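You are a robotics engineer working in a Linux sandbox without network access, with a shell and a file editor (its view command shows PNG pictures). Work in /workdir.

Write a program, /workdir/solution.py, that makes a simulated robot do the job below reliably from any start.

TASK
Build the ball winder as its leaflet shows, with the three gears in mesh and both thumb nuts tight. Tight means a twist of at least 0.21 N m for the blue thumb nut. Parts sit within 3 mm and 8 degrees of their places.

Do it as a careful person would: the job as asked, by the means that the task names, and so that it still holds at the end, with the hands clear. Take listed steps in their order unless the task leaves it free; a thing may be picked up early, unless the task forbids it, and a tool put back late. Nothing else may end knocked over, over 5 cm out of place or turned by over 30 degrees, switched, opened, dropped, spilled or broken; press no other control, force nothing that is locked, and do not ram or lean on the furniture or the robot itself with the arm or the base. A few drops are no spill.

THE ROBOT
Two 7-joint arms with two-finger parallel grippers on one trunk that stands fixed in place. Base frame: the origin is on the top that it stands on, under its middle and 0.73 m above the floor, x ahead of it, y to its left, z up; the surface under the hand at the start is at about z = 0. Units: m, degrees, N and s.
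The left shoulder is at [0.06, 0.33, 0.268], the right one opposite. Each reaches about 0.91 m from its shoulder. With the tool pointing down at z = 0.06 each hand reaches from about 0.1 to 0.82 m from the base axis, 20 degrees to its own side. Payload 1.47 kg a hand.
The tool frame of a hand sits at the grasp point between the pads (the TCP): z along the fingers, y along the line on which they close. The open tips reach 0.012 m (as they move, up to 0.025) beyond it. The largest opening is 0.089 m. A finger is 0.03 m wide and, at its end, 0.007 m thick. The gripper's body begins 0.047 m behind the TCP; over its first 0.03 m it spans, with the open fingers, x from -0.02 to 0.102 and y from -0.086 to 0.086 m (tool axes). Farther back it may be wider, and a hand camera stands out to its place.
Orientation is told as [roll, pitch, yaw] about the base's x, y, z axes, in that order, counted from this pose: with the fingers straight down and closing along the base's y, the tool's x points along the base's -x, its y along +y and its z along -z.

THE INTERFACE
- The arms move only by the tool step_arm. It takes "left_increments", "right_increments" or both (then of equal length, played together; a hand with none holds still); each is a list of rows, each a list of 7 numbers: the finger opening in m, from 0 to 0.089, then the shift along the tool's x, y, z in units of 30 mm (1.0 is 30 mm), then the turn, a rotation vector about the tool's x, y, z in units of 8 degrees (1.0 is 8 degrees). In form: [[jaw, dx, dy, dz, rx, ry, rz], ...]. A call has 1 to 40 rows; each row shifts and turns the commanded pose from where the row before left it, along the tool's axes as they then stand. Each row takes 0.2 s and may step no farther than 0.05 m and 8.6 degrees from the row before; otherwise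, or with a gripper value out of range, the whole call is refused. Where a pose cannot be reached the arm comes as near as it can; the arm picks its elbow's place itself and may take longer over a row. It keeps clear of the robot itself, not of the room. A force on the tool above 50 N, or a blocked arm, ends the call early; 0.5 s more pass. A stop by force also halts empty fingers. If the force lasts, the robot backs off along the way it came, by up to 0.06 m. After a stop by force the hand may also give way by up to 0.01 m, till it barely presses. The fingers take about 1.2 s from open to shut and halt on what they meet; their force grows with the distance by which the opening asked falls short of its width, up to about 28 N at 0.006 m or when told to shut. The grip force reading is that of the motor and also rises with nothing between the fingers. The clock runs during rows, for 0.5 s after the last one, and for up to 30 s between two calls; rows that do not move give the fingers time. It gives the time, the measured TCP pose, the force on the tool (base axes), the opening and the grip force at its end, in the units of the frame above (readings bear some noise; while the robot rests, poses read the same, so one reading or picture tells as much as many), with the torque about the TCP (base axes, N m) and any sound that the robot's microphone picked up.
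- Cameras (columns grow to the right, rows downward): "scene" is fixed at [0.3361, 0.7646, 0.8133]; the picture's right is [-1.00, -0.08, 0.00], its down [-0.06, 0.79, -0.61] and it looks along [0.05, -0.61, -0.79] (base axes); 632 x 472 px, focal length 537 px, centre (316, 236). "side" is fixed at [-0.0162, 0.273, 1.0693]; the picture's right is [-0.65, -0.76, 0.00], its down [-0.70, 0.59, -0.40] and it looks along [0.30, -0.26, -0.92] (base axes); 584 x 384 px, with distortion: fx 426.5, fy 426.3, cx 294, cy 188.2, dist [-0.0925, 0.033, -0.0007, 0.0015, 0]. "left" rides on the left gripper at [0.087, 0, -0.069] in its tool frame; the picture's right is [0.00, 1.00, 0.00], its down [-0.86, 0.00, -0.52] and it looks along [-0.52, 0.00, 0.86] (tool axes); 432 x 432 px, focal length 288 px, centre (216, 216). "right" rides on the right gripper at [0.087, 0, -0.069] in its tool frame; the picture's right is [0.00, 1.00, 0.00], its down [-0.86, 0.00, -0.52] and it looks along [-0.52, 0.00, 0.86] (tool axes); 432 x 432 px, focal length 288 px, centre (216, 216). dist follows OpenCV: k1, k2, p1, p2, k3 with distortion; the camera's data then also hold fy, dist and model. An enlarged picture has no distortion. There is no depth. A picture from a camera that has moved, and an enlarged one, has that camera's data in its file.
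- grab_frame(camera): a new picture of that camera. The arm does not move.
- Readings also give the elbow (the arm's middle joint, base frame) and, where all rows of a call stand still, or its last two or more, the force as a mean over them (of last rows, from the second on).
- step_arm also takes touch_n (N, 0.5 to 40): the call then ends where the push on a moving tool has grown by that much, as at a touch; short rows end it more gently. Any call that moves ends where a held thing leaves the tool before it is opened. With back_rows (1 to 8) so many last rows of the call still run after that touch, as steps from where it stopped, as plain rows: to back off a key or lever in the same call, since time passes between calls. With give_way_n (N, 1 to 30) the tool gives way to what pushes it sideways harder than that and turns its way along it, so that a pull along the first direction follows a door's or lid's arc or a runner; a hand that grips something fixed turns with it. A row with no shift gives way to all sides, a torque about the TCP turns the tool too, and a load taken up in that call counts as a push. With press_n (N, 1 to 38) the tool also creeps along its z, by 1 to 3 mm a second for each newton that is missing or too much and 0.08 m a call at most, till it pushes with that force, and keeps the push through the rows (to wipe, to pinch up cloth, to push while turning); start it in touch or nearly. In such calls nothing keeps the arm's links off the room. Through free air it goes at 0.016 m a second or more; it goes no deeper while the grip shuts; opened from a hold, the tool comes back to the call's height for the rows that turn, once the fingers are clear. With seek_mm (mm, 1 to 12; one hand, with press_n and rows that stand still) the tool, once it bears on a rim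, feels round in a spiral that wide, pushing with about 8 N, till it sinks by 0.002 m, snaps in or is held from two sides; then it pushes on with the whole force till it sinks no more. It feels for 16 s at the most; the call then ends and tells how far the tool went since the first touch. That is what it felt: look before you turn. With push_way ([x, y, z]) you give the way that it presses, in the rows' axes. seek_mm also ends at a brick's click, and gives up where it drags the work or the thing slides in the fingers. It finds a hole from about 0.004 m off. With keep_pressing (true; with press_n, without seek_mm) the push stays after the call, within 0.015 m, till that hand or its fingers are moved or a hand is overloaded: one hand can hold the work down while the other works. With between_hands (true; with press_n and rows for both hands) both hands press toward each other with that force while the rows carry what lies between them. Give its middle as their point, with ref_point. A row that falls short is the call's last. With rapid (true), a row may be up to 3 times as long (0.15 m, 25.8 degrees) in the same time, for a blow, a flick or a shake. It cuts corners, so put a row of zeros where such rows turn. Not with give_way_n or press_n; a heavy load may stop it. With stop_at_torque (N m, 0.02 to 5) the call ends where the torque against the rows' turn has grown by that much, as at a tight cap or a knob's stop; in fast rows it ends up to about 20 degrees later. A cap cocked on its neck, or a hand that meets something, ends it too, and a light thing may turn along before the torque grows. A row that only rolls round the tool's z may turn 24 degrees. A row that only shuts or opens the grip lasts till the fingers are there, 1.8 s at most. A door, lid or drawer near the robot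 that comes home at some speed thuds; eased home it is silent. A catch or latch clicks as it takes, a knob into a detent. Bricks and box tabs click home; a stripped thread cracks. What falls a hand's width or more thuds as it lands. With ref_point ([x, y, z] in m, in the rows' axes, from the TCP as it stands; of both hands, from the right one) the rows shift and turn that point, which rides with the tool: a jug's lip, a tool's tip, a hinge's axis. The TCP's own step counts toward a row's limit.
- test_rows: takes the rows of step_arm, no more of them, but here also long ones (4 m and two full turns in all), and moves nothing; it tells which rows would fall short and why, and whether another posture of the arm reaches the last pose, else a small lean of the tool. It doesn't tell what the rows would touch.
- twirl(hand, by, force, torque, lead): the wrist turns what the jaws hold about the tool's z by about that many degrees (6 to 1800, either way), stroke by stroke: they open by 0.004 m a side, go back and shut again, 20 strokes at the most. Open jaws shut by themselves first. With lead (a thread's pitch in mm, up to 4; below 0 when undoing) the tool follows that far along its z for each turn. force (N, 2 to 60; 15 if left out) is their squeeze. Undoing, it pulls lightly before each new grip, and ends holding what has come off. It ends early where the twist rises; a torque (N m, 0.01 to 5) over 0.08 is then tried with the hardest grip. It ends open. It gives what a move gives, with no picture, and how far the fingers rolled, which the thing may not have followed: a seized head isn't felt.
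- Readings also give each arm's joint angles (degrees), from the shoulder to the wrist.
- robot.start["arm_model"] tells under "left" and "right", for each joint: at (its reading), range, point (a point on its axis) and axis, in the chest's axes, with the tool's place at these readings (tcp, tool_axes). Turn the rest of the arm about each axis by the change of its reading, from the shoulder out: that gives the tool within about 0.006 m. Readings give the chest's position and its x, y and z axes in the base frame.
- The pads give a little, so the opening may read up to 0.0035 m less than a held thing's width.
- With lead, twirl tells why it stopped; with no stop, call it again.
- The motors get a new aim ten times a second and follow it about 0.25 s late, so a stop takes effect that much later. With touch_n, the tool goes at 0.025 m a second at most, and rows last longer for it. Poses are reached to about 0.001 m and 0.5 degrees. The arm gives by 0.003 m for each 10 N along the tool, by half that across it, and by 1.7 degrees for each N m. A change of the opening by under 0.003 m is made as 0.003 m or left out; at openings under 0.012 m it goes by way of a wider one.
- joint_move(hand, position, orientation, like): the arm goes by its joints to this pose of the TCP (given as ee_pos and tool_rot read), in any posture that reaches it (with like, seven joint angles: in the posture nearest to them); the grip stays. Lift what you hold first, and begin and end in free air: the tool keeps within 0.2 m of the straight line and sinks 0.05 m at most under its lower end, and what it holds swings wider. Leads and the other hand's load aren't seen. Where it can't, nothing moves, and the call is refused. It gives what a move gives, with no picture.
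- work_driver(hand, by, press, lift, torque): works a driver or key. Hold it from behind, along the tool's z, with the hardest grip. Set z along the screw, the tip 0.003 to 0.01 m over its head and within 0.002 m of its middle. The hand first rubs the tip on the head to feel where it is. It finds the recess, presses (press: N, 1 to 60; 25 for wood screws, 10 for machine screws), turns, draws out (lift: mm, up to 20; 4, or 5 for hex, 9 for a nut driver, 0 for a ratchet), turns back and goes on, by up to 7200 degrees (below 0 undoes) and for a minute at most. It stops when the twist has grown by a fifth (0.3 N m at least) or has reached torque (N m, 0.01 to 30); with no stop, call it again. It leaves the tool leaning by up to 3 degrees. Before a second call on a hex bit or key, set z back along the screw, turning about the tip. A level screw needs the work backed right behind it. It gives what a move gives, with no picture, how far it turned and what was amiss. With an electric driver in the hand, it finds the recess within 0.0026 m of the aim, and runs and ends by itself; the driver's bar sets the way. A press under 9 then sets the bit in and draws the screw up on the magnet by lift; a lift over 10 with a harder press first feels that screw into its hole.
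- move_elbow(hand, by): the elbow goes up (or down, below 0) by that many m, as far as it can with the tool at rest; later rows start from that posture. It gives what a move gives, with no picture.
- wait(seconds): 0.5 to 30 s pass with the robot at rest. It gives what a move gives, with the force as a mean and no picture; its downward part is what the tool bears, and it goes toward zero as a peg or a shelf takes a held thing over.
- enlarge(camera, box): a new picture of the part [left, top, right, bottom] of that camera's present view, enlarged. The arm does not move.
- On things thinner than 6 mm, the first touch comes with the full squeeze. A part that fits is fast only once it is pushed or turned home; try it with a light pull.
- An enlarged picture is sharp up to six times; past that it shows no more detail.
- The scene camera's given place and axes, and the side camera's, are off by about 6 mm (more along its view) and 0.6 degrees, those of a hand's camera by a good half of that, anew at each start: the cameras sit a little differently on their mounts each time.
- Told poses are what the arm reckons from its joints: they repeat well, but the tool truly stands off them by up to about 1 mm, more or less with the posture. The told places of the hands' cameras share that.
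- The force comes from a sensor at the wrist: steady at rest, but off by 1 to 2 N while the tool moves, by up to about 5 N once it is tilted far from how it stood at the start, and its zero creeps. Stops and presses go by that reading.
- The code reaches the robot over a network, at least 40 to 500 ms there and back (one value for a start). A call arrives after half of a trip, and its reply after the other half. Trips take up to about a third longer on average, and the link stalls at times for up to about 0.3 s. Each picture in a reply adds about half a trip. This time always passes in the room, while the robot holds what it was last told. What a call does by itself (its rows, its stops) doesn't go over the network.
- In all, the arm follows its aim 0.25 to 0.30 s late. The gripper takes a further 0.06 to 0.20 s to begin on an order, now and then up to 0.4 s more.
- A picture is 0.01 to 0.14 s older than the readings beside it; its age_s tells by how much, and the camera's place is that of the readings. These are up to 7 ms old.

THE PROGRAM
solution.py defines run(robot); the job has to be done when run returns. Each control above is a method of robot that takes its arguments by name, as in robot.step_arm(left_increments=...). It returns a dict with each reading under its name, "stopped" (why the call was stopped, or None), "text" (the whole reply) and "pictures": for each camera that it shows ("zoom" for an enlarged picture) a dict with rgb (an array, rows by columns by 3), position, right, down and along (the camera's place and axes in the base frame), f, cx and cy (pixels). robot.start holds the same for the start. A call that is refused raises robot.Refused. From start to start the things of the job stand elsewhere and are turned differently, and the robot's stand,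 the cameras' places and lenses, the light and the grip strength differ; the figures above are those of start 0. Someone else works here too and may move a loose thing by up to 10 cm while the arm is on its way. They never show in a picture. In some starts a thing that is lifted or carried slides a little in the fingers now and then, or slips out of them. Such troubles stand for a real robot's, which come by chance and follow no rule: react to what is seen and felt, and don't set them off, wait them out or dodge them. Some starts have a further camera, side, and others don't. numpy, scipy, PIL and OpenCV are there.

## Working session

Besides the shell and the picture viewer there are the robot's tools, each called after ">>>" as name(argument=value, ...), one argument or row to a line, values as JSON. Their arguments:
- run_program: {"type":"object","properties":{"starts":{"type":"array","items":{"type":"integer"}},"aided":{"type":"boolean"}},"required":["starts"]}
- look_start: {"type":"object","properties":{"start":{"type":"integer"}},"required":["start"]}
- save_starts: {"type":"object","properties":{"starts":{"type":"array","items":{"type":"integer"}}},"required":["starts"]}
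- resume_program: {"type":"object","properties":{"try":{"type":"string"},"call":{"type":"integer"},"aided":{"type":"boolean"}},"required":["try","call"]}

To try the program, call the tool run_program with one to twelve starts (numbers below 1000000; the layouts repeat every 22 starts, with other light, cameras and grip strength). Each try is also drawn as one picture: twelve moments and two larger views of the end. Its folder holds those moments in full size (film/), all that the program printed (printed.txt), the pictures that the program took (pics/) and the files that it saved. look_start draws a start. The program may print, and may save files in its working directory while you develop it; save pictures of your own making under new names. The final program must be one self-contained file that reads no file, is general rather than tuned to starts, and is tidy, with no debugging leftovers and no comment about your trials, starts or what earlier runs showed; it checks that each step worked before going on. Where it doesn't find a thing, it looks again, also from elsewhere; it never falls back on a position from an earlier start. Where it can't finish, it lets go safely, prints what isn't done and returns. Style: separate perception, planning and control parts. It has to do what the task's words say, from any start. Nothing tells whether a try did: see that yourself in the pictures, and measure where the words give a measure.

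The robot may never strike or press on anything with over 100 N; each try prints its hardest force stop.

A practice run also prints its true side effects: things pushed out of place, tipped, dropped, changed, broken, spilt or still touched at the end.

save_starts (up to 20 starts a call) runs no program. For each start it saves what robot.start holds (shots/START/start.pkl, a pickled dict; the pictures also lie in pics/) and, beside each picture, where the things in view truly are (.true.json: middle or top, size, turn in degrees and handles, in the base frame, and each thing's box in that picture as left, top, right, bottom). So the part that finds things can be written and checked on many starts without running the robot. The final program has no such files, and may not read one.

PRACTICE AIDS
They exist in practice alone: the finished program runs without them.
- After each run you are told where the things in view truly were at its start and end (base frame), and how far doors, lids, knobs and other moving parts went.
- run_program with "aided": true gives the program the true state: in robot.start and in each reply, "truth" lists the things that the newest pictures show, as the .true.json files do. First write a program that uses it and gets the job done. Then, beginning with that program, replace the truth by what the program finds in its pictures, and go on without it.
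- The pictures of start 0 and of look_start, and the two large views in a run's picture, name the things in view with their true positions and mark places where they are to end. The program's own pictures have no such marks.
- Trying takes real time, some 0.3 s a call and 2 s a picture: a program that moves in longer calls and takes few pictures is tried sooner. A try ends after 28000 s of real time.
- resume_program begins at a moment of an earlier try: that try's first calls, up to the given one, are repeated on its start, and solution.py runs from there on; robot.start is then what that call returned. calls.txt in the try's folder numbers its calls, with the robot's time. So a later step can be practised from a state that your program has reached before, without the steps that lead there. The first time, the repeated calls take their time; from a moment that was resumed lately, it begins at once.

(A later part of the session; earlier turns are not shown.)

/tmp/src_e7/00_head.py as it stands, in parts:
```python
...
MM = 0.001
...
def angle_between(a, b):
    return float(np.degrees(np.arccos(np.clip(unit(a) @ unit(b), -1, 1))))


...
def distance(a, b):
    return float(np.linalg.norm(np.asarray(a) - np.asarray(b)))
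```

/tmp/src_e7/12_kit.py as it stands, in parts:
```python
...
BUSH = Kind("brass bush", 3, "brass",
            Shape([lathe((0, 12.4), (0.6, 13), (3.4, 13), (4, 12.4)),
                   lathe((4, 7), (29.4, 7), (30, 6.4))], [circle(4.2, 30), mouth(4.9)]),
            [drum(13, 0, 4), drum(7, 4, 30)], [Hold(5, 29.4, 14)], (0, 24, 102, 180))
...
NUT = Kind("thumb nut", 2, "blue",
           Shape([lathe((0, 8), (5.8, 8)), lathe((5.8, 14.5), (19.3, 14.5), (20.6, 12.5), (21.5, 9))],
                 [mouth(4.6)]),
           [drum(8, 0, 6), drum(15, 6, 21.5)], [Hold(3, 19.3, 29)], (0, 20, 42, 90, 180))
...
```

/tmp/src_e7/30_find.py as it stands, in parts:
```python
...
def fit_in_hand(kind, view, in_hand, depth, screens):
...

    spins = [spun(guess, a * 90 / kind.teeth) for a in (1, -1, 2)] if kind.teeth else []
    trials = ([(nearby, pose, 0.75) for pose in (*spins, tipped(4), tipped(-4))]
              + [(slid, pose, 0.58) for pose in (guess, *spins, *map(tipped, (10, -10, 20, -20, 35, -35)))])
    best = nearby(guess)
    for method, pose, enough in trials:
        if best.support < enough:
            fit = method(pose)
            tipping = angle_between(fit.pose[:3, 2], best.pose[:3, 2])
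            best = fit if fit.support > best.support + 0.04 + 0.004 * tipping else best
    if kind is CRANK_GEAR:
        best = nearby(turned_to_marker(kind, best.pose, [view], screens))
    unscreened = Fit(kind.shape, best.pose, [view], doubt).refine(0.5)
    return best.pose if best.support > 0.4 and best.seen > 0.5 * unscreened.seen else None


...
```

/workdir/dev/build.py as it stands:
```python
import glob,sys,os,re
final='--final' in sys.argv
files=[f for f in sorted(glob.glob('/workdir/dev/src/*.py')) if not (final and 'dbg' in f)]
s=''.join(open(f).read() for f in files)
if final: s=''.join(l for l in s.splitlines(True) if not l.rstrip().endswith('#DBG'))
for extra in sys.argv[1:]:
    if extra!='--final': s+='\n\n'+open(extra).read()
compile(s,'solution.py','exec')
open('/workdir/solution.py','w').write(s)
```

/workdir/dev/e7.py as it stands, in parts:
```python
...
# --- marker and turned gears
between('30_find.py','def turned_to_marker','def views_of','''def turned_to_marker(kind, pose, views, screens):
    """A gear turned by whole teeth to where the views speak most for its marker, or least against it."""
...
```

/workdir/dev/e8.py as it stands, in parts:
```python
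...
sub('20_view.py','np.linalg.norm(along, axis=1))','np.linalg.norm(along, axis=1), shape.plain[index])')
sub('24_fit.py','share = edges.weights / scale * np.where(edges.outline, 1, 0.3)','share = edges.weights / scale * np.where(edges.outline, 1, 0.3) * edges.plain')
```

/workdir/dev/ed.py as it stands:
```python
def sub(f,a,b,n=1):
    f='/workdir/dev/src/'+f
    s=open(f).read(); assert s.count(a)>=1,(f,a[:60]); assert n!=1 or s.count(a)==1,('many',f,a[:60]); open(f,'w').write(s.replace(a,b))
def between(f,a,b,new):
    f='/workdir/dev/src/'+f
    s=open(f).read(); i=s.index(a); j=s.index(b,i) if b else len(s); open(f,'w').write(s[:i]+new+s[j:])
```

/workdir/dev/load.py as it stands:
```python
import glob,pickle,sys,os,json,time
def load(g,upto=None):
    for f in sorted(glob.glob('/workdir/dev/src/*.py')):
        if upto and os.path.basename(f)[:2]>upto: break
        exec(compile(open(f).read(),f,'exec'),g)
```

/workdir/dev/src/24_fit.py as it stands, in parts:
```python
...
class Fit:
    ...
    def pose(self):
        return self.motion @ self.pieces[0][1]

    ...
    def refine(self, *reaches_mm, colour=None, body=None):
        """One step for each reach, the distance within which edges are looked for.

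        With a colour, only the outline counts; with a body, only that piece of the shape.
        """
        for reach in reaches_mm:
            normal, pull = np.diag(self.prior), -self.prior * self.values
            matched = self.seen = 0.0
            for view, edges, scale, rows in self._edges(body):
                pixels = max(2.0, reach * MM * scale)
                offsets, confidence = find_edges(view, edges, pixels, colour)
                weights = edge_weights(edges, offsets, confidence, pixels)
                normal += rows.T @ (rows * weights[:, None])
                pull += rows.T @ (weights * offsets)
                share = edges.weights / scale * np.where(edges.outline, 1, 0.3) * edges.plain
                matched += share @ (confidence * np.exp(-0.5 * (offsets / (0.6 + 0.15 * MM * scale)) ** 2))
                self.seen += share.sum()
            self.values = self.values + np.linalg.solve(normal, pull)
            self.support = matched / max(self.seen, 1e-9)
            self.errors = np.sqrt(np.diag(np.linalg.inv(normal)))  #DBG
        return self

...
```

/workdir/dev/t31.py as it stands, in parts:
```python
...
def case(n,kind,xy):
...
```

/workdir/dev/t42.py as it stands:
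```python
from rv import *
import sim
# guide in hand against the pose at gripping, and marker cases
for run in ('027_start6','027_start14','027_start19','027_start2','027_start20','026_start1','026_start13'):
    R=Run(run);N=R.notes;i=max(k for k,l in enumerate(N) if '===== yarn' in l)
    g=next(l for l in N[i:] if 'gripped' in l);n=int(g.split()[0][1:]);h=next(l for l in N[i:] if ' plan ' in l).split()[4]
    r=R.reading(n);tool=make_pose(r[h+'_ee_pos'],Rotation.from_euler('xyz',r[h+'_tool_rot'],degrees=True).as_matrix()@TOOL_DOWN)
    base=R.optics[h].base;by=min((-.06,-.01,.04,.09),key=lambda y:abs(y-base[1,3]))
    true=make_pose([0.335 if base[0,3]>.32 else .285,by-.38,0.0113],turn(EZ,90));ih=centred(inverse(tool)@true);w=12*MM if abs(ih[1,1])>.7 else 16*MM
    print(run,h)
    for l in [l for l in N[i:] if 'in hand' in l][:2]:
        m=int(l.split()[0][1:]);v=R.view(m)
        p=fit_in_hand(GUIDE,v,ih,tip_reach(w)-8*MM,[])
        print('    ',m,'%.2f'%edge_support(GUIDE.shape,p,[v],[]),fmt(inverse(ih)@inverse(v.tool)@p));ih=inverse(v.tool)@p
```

View /workdir/v/a.png

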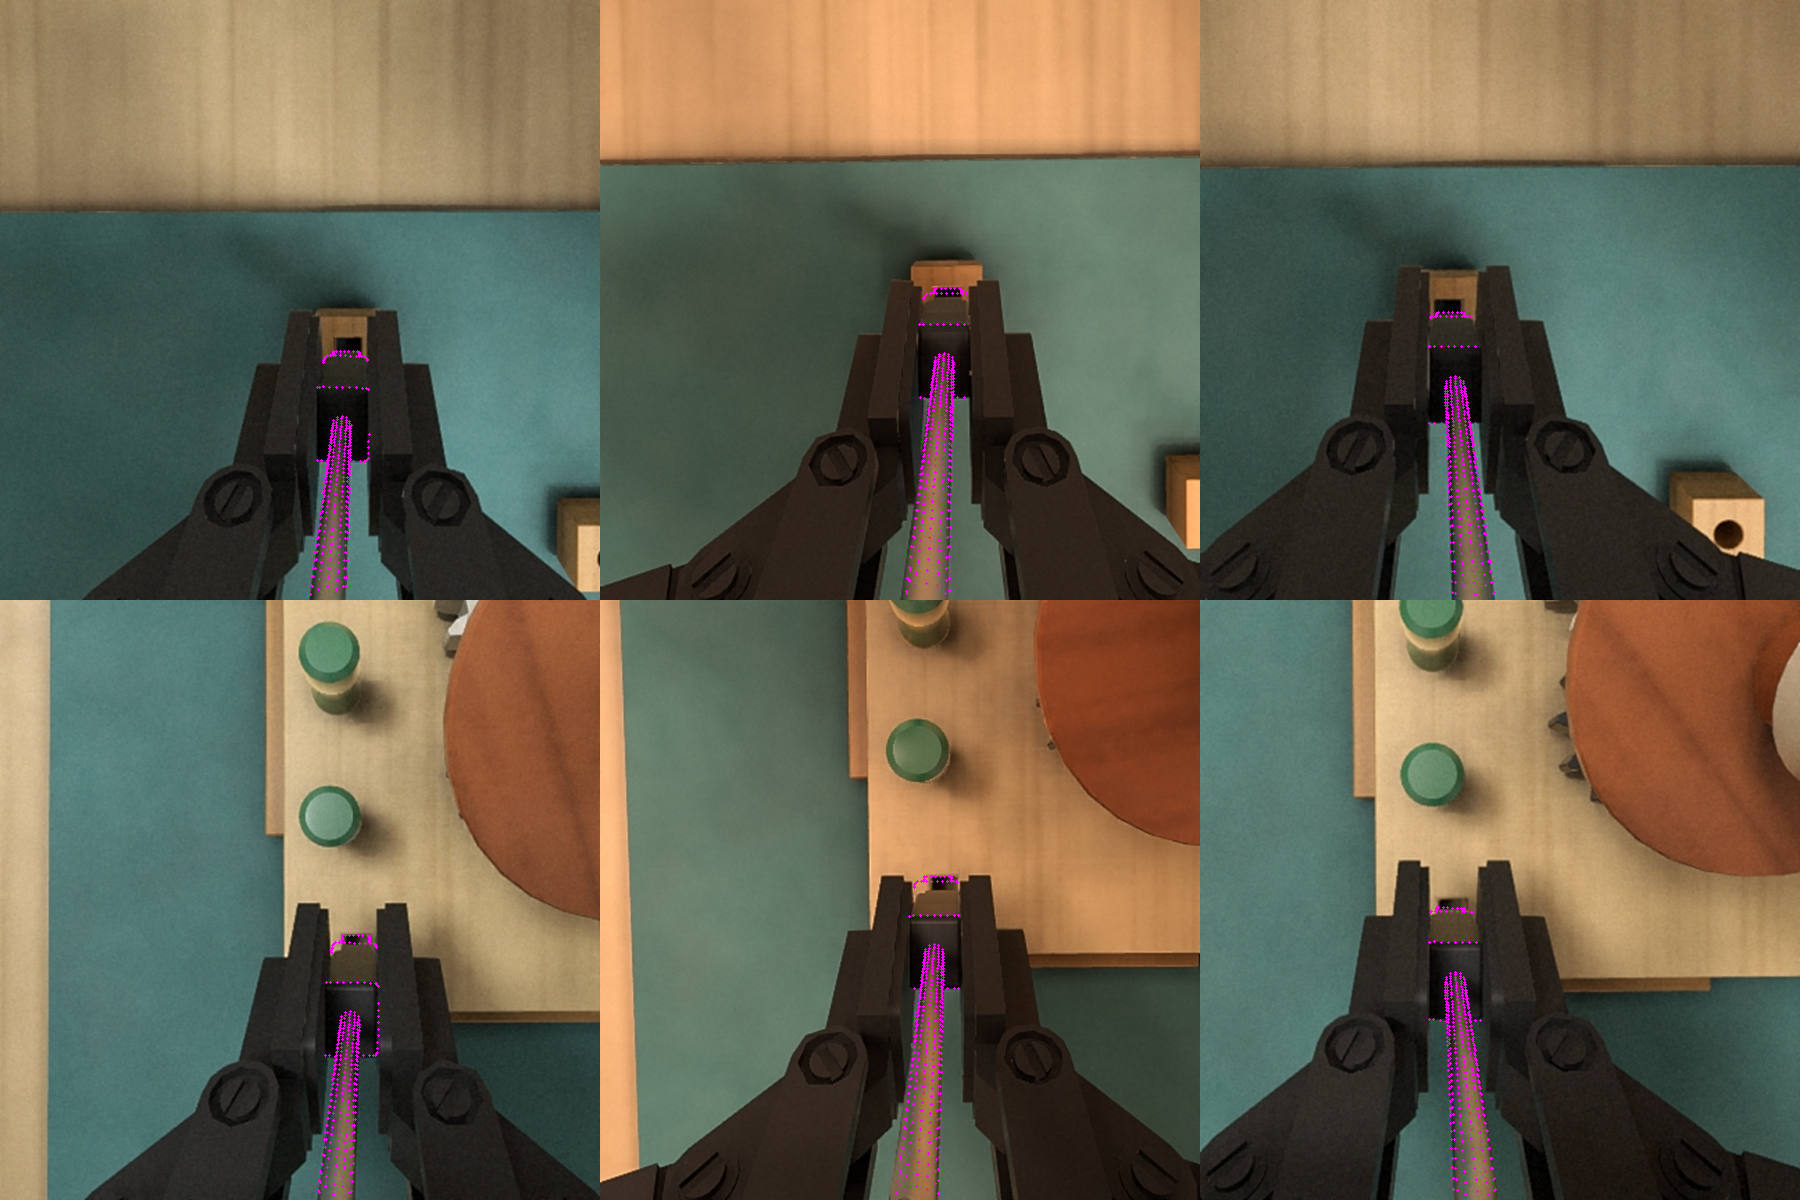

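```bash
cd /workdir/dev; cat > e9.py <<'EOF'
from ed import *
sub('30_find.py','''            tipping = angle_between(fit.pose[:3, 2], best.pose[:3, 2])
            best = fit if fit.support > best.support + 0.04 + 0.004 * tipping else best
''','''            chance = 0.03 + 0.004 * angle_between(fit.pose[:3, 2], best.pose[:3, 2]) + 4 * MM / (fit.seen + MM)
            best = fit if fit.support > best.support + chance else best
''')
EOF
python3 e9.py; python3 build.py; sed -i "s/'%.2f'%edge_support(GUIDE.shape,p,\[v\],\[\])/'%.2f %.0f'%((f:=Fit(GUIDE.shape,p,[v],spread(1,1,1,1)).refine(.5)).support,f.seen*1000)/" t42.py; python3 t42.py
```

```text
027_start6 right
     866 0.68 48 (1.92 -0.05 -0.38) tilt 0.30@-167 yaw 0.12
     876 0.78 53 (1.42 0.14 -3.13) tilt 1.06@-10 yaw 0.05
027_start14 right
     862 0.68 76 (1.77 0.15 -1.05) tilt 0.83@9 yaw -0.72
     874 0.75 81 (0.96 -0.08 -0.31) tilt 0.12@29 yaw -0.96
027_start19 right
     898 0.68 64 (1.15 -0.35 -0.11) tilt 0.16@76 yaw 0.09
     910 0.70 79 (0.85 0.13 -0.34) tilt 0.51@-32 yaw 0.53
027_start2 right
     988 0.55 38 (0.39 -0.59 -1.28) tilt 1.73@171 yaw -0.22
     999 0.58 30 (0.08 0.37 -0.12) tilt 0.28@-104 yaw 0.63
027_start20 left
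     836 0.66 17 (-2.49 0.06 -1.02) tilt 2.63@2 yaw -0.48
     845 0.58 18 (2.64 -0.00 -3.41) tilt 3.30@-180 yaw 1.53
026_start1 right
     827 0.80 71 (-0.10 2.64 -0.71) tilt 0.09@38 yaw -0.07
     840 0.83 70 (-0.04 0.21 -0.28) tilt 1.59@86 yaw -0.09
026_start13 right
     810 0.60 15 (0.55 0.14 -0.70) tilt 1.33@180 yaw -0.38
     820 0.57 16 (0.03 -0.12 -0.91) tilt 0.23@36 yaw -0.41
```

```bash
cd /workdir/dev; for p in 1.5 0.7; do sed -i -E "s/np.radians\(\[0.7, [0-9.]+, 1.5 if/np.radians([0.7, $p, 1.5 if/" src/30_find.py; python3 t42.py | tail -12; done; sed -i -E "s/np.radians\(\[0.7, [0-9.]+, 1.5 if/np.radians([0.7, 3, 1.5 if/" src/30_find.py; grep -n "doubt = np.array" src/30_find.py
```

```text
027_start2 right
     988 0.54 38 (0.32 -0.54 -1.33) tilt 1.57@171 yaw -0.15
     999 0.59 30 (0.12 0.36 -0.14) tilt 0.29@-121 yaw 0.63
027_start20 left
     836 0.64 17 (-2.60 0.11 -1.09) tilt 2.83@1 yaw -0.38
     845 0.59 18 (2.78 -0.05 -3.34) tilt 3.50@180 yaw 1.64
026_start1 right
     827 0.80 71 (-0.12 2.64 -0.69) tilt 0.10@-23 yaw -0.02
     840 0.83 71 (-0.03 0.20 -0.22) tilt 1.15@86 yaw -0.09
026_start13 right
     810 0.60 15 (0.41 0.12 -0.69) tilt 1.16@179 yaw -0.37
     820 0.56 16 (0.11 -0.08 -0.87) tilt 0.14@55 yaw -0.41
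027_start2 right
     988 0.47 39 (-0.88 -0.48 -1.12) tilt 0.26@144 yaw -0.15
     999 0.47 26 (0.28 0.45 0.05) tilt 0.49@-138 yaw 0.73
027_start20 left
     836 0.59 17 (-2.86 0.15 -1.18) tilt 3.24@-0 yaw -0.30
     845 0.58 32 (9.69 -0.28 4.10) tilt 11.46@178 yaw 0.90
026_start1 right
     827 0.80 71 (-0.13 2.67 -0.72) tilt 0.11@-18 yaw 0.00
     840 0.82 71 (-0.03 0.51 -0.31) tilt 0.38@80 yaw -0.06
026_start13 right
     810 0.42 16 (-0.32 0.09 -0.59) tilt 0.37@169 yaw -0.24
     820 0.43 16 (0.03 -0.07 -0.35) tilt 0.10@83 yaw -0.48
169:    doubt = np.array([1 * MM, 1 * MM, 2 * MM, *np.radians([0.7, 3, 1.5 if kind.period else 0.3])])
```

```bash
cd /workdir/dev; cat > e10.py <<'EOF'
from ed import *
sub('24_fit.py','''                share = edges.weights / scale * np.where(edges.outline, 1, 0.3) * edges.plain
                matched += share @ (confidence * np.exp(-0.5 * (offsets / (0.6 + 0.15 * MM * scale)) ** 2))
                self.seen += share.sum()
''','''                share = edges.weights / scale * np.where(edges.outline, 1, 0.3)
                met = confidence * np.exp(-0.5 * (offsets / (0.6 + 0.15 * MM * scale)) ** 2)
                matched += share @ met
                self.seen += share @ np.where(edges.plain, 1, np.sqrt(met))
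''')
EOF
python3 e10.py; python3 build.py; python3 t42.py
```

```text
027_start6 right
     866 0.78 135 (1.92 -0.05 -0.38) tilt 0.30@-167 yaw 0.12
     876 0.83 160 (1.42 0.14 -3.13) tilt 1.06@-10 yaw 0.05
027_start14 right
     862 0.79 180 (1.77 0.15 -1.05) tilt 0.83@9 yaw -0.72
     874 0.84 196 (0.96 -0.08 -0.31) tilt 0.12@29 yaw -0.96
027_start19 right
     898 0.82 176 (1.15 -0.35 -0.11) tilt 0.16@76 yaw 0.09
     910 0.84 199 (0.85 0.13 -0.34) tilt 0.51@-32 yaw 0.53
027_start2 right
     988 0.79 116 (0.39 -0.59 -1.28) tilt 1.73@171 yaw -0.22
     999 0.81 107 (0.08 0.37 -0.12) tilt 0.28@-104 yaw 0.63
027_start20 left
     836 0.81 105 (-0.32 0.32 0.31) tilt 1.16@-4 yaw -0.18
     845 0.83 109 (-0.26 -0.15 -0.40) tilt 1.21@178 yaw 0.15
026_start1 right
     827 0.85 192 (-0.10 2.64 -0.71) tilt 0.09@38 yaw -0.07
     840 0.90 212 (-0.04 0.21 -0.28) tilt 1.59@86 yaw -0.09
026_start13 right
     810 0.88 103 (0.55 0.14 -0.70) tilt 1.33@180 yaw -0.38
     820 0.85 98 (0.03 -0.12 -0.91) tilt 0.23@36 yaw -0.41
```

```bash
cd /workdir/dev; cat t21.py | head -40; (timeout 550 python3 t35.py 3 0 1 2 > o1.txt 2>&1 &) ; timeout 550 python3 t35.py 5 6 > o2.txt 2>&1; sleep 20; cat o1.txt o2.txt
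```

```text
from load import *; load(globals()); exec(open('dbg.py').read())
np.set_printoptions(precision=2,suppress=True,linewidth=170)
S=start(0); arms={h:Arm(S['arm_model'][h],np.array(S['chest position'])) for h in HANDS}
KN={k.name:k for k in KINDS}
def bench(n):
    base,parts=pickle.load(open(f'bench{n}.pkl','rb'))
    b=Bench();b.base=base;b.parts=[Part(KN[k],p) for k,p in parts];return b
OTHER={'left':'right','right':'left'}
def parkq(h):
    sg=1 if h=='left' else -1
    q0=np.array(S[OTHER[h]+'_joint angles'])
    return Space(arms[h],[slab((-1000,1000),(-1000,1000),(-200,200))],arms[OTHER[h]],q0).postures(make_pose([0.3,sg*0.38,0.38],tool_down(0,10)))[0][0]
PARK={h:parkq(h) for h in HANDS}
def pitch_of(in_part): return angle_between(in_part[:3,2],-EZ)
def spaces_for(b,part): return {h:Space(arms[h],b.blocks(part),arms[OTHER[h]],PARK[OTHER[h]]) for h in HANDS}
def desc(tr): return ('%s cost %.1f pitch %.0f lean %.0f'%(tr.hand,tr.cost,pitch_of(tr.in_part),angle_between(tr.pick.contact[:3,2],-EZ)) if tr else 'NONE')
if __name__=='__main__':
  for n in [int(a) for a in sys.argv[1:]] or [109]:
    b=bench(n);print('==',n)
    for st in STEPS:
        seat=st.seat(b);t=time.time();res=[];steep=0 if st.kind is NUT else 180
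        for part in b.of_kind(st.kind,'loose'):
            e=Errand(spaces_for(b,part),part);tr=e.to(seat,steep)
            res.append((tr.cost if tr else NEVER,tr,part,e))
        c,tr,part,e=min(res,key=lambda r:r[0])
        if len(sys.argv)<=2 or not tr or c>7 or pitch_of(tr.in_part)>20:
          print('%-28s'%st.title,fmt(part.pose),'|',desc(tr),'%.1fs'%(time.time()-t))
        if not tr:
            tr=e.by_way_of(free_spots(b,part),seat,steep);print('     staged',desc(tr),fmt(tr.seat.poses[0]) if tr else '','%.1fs'%(time.time()-t))
        part.pose=seat.poses[0];part.state='fitted'
== 121 brass bush (164.84 271.74 12.06) tilt 100.79@167 yaw -18.28
   staged NONE  25s
== 120 brass bush (428.23 385.17 12.71) tilt 99.78@93 yaw -90.33
   direct left cost 5.8 pitch 60 lean 40 5.0 3s
== 129 brass bush (466.87 489.16 12.42) tilt 100.01@98 yaw -90.74
   direct left cost 5.8 pitch 60 lean 40 5.0 2s
== 109 brass bush (167.43 -0.24 12.24) tilt 100.53@178 yaw 0.12
    5.0 (143.96 0.36 29.83) tilt 175.52@174 yaw -1.68 [-33.  53. 117. 142. -42.  74. 109.]
   staged left cost 4.1 pitch 105 lean 4 (354.12 -260.64 22.72) tilt 102.00@45 yaw -135.00 8s
   direct left cost 6.0 pitch 60 lean 42 5.0 4s
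== 109 thumb nut (152.24 -356.91 13.72) tilt 88.20@3 yaw 1.27
   staged NONE  83s
== 131 thumb nut (175.64 -356.22 13.54) tilt 86.25@177 yaw 169.38
   staged NONE  91s
```

```bash
cd /workdir/dev; cat > t44.py <<'EOF'
from t31 import *
b,part,sp=case(121,BUSH,(165,271))
print([ (p.kind.name,np.round(p.pose[:3,3]*1000)) for p in b.parts if distance(p.middle,part.middle)<0.15])
b,part,sp=case(109,NUT,(152,-357))
print([ (p.kind.name,np.round(p.pose[:3,3]*1000)) for p in b.parts if distance(p.middle,part.middle)<0.15])
EOF
timeout 550 python3 t44.py; ls /workdir/shots | head -60; ls /workdir/runs/025_start11
```

```text
== 121 brass bush (164.84 271.74 12.06) tilt 100.79@167 yaw -18.28
-165 0 {'left': {}, 'right': {}}
-150 1 {'left': {'hit0': 8}, 'right': {'hit0': 8}}
-135 6 {'left': {'hit1': 36, 'hit0': 12, 'hit80': 2, 'follow': 4}, 'right': {'hit1': 36, 'hit0': 12, 'hit78': 2, 'way0': 4}}
-120 6 {'left': {'follow': 3, 'hit1': 39, 'hit0': 6, 'hit80': 6}, 'right': {'posture': 3, 'hit1': 39, 'hit0': 6, 'hit78': 6}}
-105 14 {'left': {'hit81': 63, 'hit1': 63}, 'right': {'hit50': 24, 'hit79': 44, 'hit1': 58}}
-90 15 {'left': {'hit81': 83, 'hit1': 52}, 'right': {'hit79': 83, 'hit1': 52}}
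-75 15 {'left': {'hit81': 114, 'hit1': 21}, 'right': {'hit79': 114, 'hit1': 21}}
-60 9 {'left': {'hit81': 63}, 'right': {'hit79': 63}}
-45 15 {'left': {'hit81': 75}, 'right': {'hit79': 75}}
45 15 {'left': {'hit81': 75}, 'right': {'hit79': 75}}
60 13 {'left': {'hit81': 91}, 'right': {'hit79': 91}}
75 15 {'left': {'hit1': 21, 'hit81': 114}, 'right': {'hit1': 21, 'hit79': 114}}
90 15 {'left': {'hit1': 37, 'hit81': 98}, 'right': {'hit1': 37, 'hit79': 98}}
105 15 {'left': {'hit1': 59, 'hit81': 75, 'hit0': 1}, 'right': {'hit1': 59, 'hit79': 69, 'hit50': 6, 'hit0': 1}}
120 6 {'left': {'hit1': 18, 'hit81': 30, 'hit0': 6}, 'right': {'hit1': 18, 'hit79': 30, 'hit0': 6}}
135 6 {'left': {'hit1': 29, 'hit81': 13, 'hit0': 12}, 'right': {'hit1': 29, 'hit79': 13, 'hit0': 12}}
150 0 {'left': {}, 'right': {}}
165 0 {'left': {}, 'right': {}}
[('brass bush', array([165., 272.,  12.]))]
== 109 thumb nut (152.24 -356.91 13.72) tilt 88.20@3 yaw 1.27
-150 13 {'left': {'hit79': 39}, 'right': {'hit81': 39}}
-135 13 {'left': {'hit79': 91}, 'right': {'hit81': 91}}
-120 14 {'left': {'hit79': 112, 'hit1': 14}, 'right': {'hit81': 112, 'hit1': 14}}
-105 15 {'left': {'hit79': 105, 'hit1': 29, 'hit0': 1}, 'right': {'hit81': 105, 'hit1': 29, 'hit0': 1}}
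-90 15 {'left': {'hit79': 96, 'hit1': 39}, 'right': {'hit81': 96, 'hit1': 39}}
-75 15 {'left': {'hit79': 75, 'hit1': 60}, 'right': {'hit81': 75, 'hit1': 60}}
-60 8 {'left': {'hit0': 25, 'hit1': 42, 'hit39': 5}, 'right': {'hit0': 25, 'hit1': 42, 'hit39': 5}}
-45 7 {'left': {'hit47': 1, 'hit1': 31, 'hit0': 17}, 'right': {'hit47': 1, 'hit1': 31, 'hit0': 17}}
-30 7 {'left': {'hit46': 1, 'hit1': 19, 'hit0': 14, 'hit42': 1}, 'right': {'hit46': 1, 'hit1': 19, 'hit0': 14, 'hit42': 1}}
30 7 {'left': {'hit1': 35}, 'right': {'hit1': 35}}
45 7 {'left': {'hit0': 21, 'hit1': 28}, 'right': {'hit0': 21, 'hit1': 28}}
60 8 {'left': {'hit0': 25, 'hit1': 42, 'hit39': 5}, 'right': {'hit0': 25, 'hit1': 42, 'hit39': 5}}
75 15 {'left': {'hit1': 70, 'hit39': 57, 'posture': 8}, 'right': {'hit1': 70, 'hit39': 57, 'follow': 4, 'OK': 2, 'posture': 2}}
90 15 {'left': {'hit1': 60, 'hit79': 73, 'hit39': 1, 'hit0': 1}, 'right': {'hit1': 60, 'hit81': 73, 'hit39': 1, 'hit0': 1}}
105 15 {'left': {'hit79': 92, 'hit1': 38, 'hit0': 5}, 'right': {'hit81': 92, 'hit1': 38, 'hit0': 5}}
120 14 {'left': {'hit79': 106, 'hit1': 20}, 'right': {'hit81': 106, 'hit1': 20}}
135 13 {'left': {'hit79': 91}, 'right': {'hit81': 91}}
150 13 {'left': {'hit79': 39}, 'right': {'hit81': 39}}
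[('thumb nut', array([ 152., -357.,   14.])), ('tension post', array([ 179., -309.,   -0.])), ('tension post', array([ 172., -217.,    0.])), ('wooden stand', array([ 244., -320.,    9.])), ('wooden stand', array([ 244., -250.,    9.]))]
0
1
10
11
12
13
14
15
16
17
18
19
2
20
21
22
23
24
25
26
27
28
29
3
30
31
32
33
34
35
36
37
38
39
4
5
6
7
8
9
calls.txt
film
film.png
notes.txt
pics
printed.txt
replies.pkl
solution.py
trace.txt
```

```bash
cd /workdir; ls shots/11 shots/11/pics shots/21/pics; python3 - <<'EOF'
import cv2,glob,numpy as np,json
ims=[]
for s in (11,33,21):
    im=cv2.imread(glob.glob(f'/workdir/shots/{s}/pics/*scene.png')[0]);ims.append(im)
    t=json.load(open(glob.glob(f'/workdir/shots/{s}/pics/*scene*.true.json')[0]))
    for th in (t if isinstance(t,list) else t.get('things',t)):
        if 'bush' in th['name'] or 'nut' in th['name']: print(s,{k:v for k,v in th.items() if k!='box'})
cv2.imwrite('/workdir/v/a.png',np.hstack(ims))
EOF
```

```text
shots/11:
pics
start.pkl

shots/11/pics:
000_left.json
000_left.png
000_left.true.json
000_right.json
000_right.png
000_right.true.json
000_scene.json
000_scene.png
000_scene.true.json
000_side.json
000_side.png
000_side.true.json

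shots/21/pics:
000_left.json
000_left.png
000_left.true.json
000_right.json
000_right.png
000_right.true.json
000_scene.json
000_scene.png
000_scene.true.json
000_side.json
000_side.png
000_side.true.json
11 {'name': 'flanged brass bush', 'centre': [0.151, 0.275, 0.01], 'size': [0.026, 0.025, 0.03], 'yaw': -135.0, 'tilt': 102, 'foot_top_z': [-0.009, 0.029]}
11 {'name': 'flanged brass bush', 'centre': [0.478, 0.216, 0.024], 'size': [0.026, 0.025, 0.03], 'yaw': 49.0, 'tilt': 0, 'foot_top_z': [0.009, 0.039]}
11 {'name': 'flanged brass bush', 'centre': [0.386, 0.388, 0.024], 'size': [0.026, 0.025, 0.03], 'yaw': -164.0, 'tilt': 0, 'foot_top_z': [0.009, 0.039]}
11 {'name': 'blue thumb nut', 'centre': [0.192, -0.217, 0.02], 'size': [0.03, 0.029, 0.021], 'yaw': 141.0, 'tilt': 0, 'foot_top_z': [0.009, 0.03]}
33 {'name': 'flanged brass bush', 'centre': [0.151, 0.275, 0.01], 'size': [0.026, 0.025, 0.03], 'yaw': -135.0, 'tilt': 102, 'foot_top_z': [-0.009, 0.029]}
33 {'name': 'flanged brass bush', 'centre': [0.478, 0.216, 0.024], 'size': [0.026, 0.025, 0.03], 'yaw': 49.0, 'tilt': 0, 'foot_top_z': [0.009, 0.039]}
33 {'name': 'flanged brass bush', 'centre': [0.386, 0.388, 0.024], 'size': [0.026, 0.025, 0.03], 'yaw': -164.0, 'tilt': 0, 'foot_top_z': [0.009, 0.039]}
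33 {'name': 'blue thumb nut', 'centre': [0.192, -0.217, 0.02], 'size': [0.03, 0.029, 0.021], 'yaw': 141.0, 'tilt': 0, 'foot_top_z': [0.009, 0.03]}
21 {'name': 'flanged brass bush', 'centre': [0.459, 0.087, 0.024], 'size': [0.026, 0.025, 0.03], 'yaw': -70.0, 'tilt': 0, 'foot_top_z': [0.009, 0.039]}
21 {'name': 'flanged brass bush', 'centre': [0.202, 0.226, 0.024], 'size': [0.026, 0.025, 0.03], 'yaw': -77.0, 'tilt': 0, 'foot_top_z': [0.009, 0.039]}
21 {'name': 'flanged brass bush', 'centre': [0.153, 0.0, 0.01], 'size': [0.026, 0.025, 0.03], 'yaw': 89.0, 'tilt': 102, 'foot_top_z': [-0.006, 0.025]}
21 {'name': 'blue thumb nut', 'centre': [0.166, -0.356, 0.014], 'size': [0.03, 0.029, 0.021], 'yaw': 95.0, 'tilt': 89, 'foot_top_z': [0.0, 0.029]}
```

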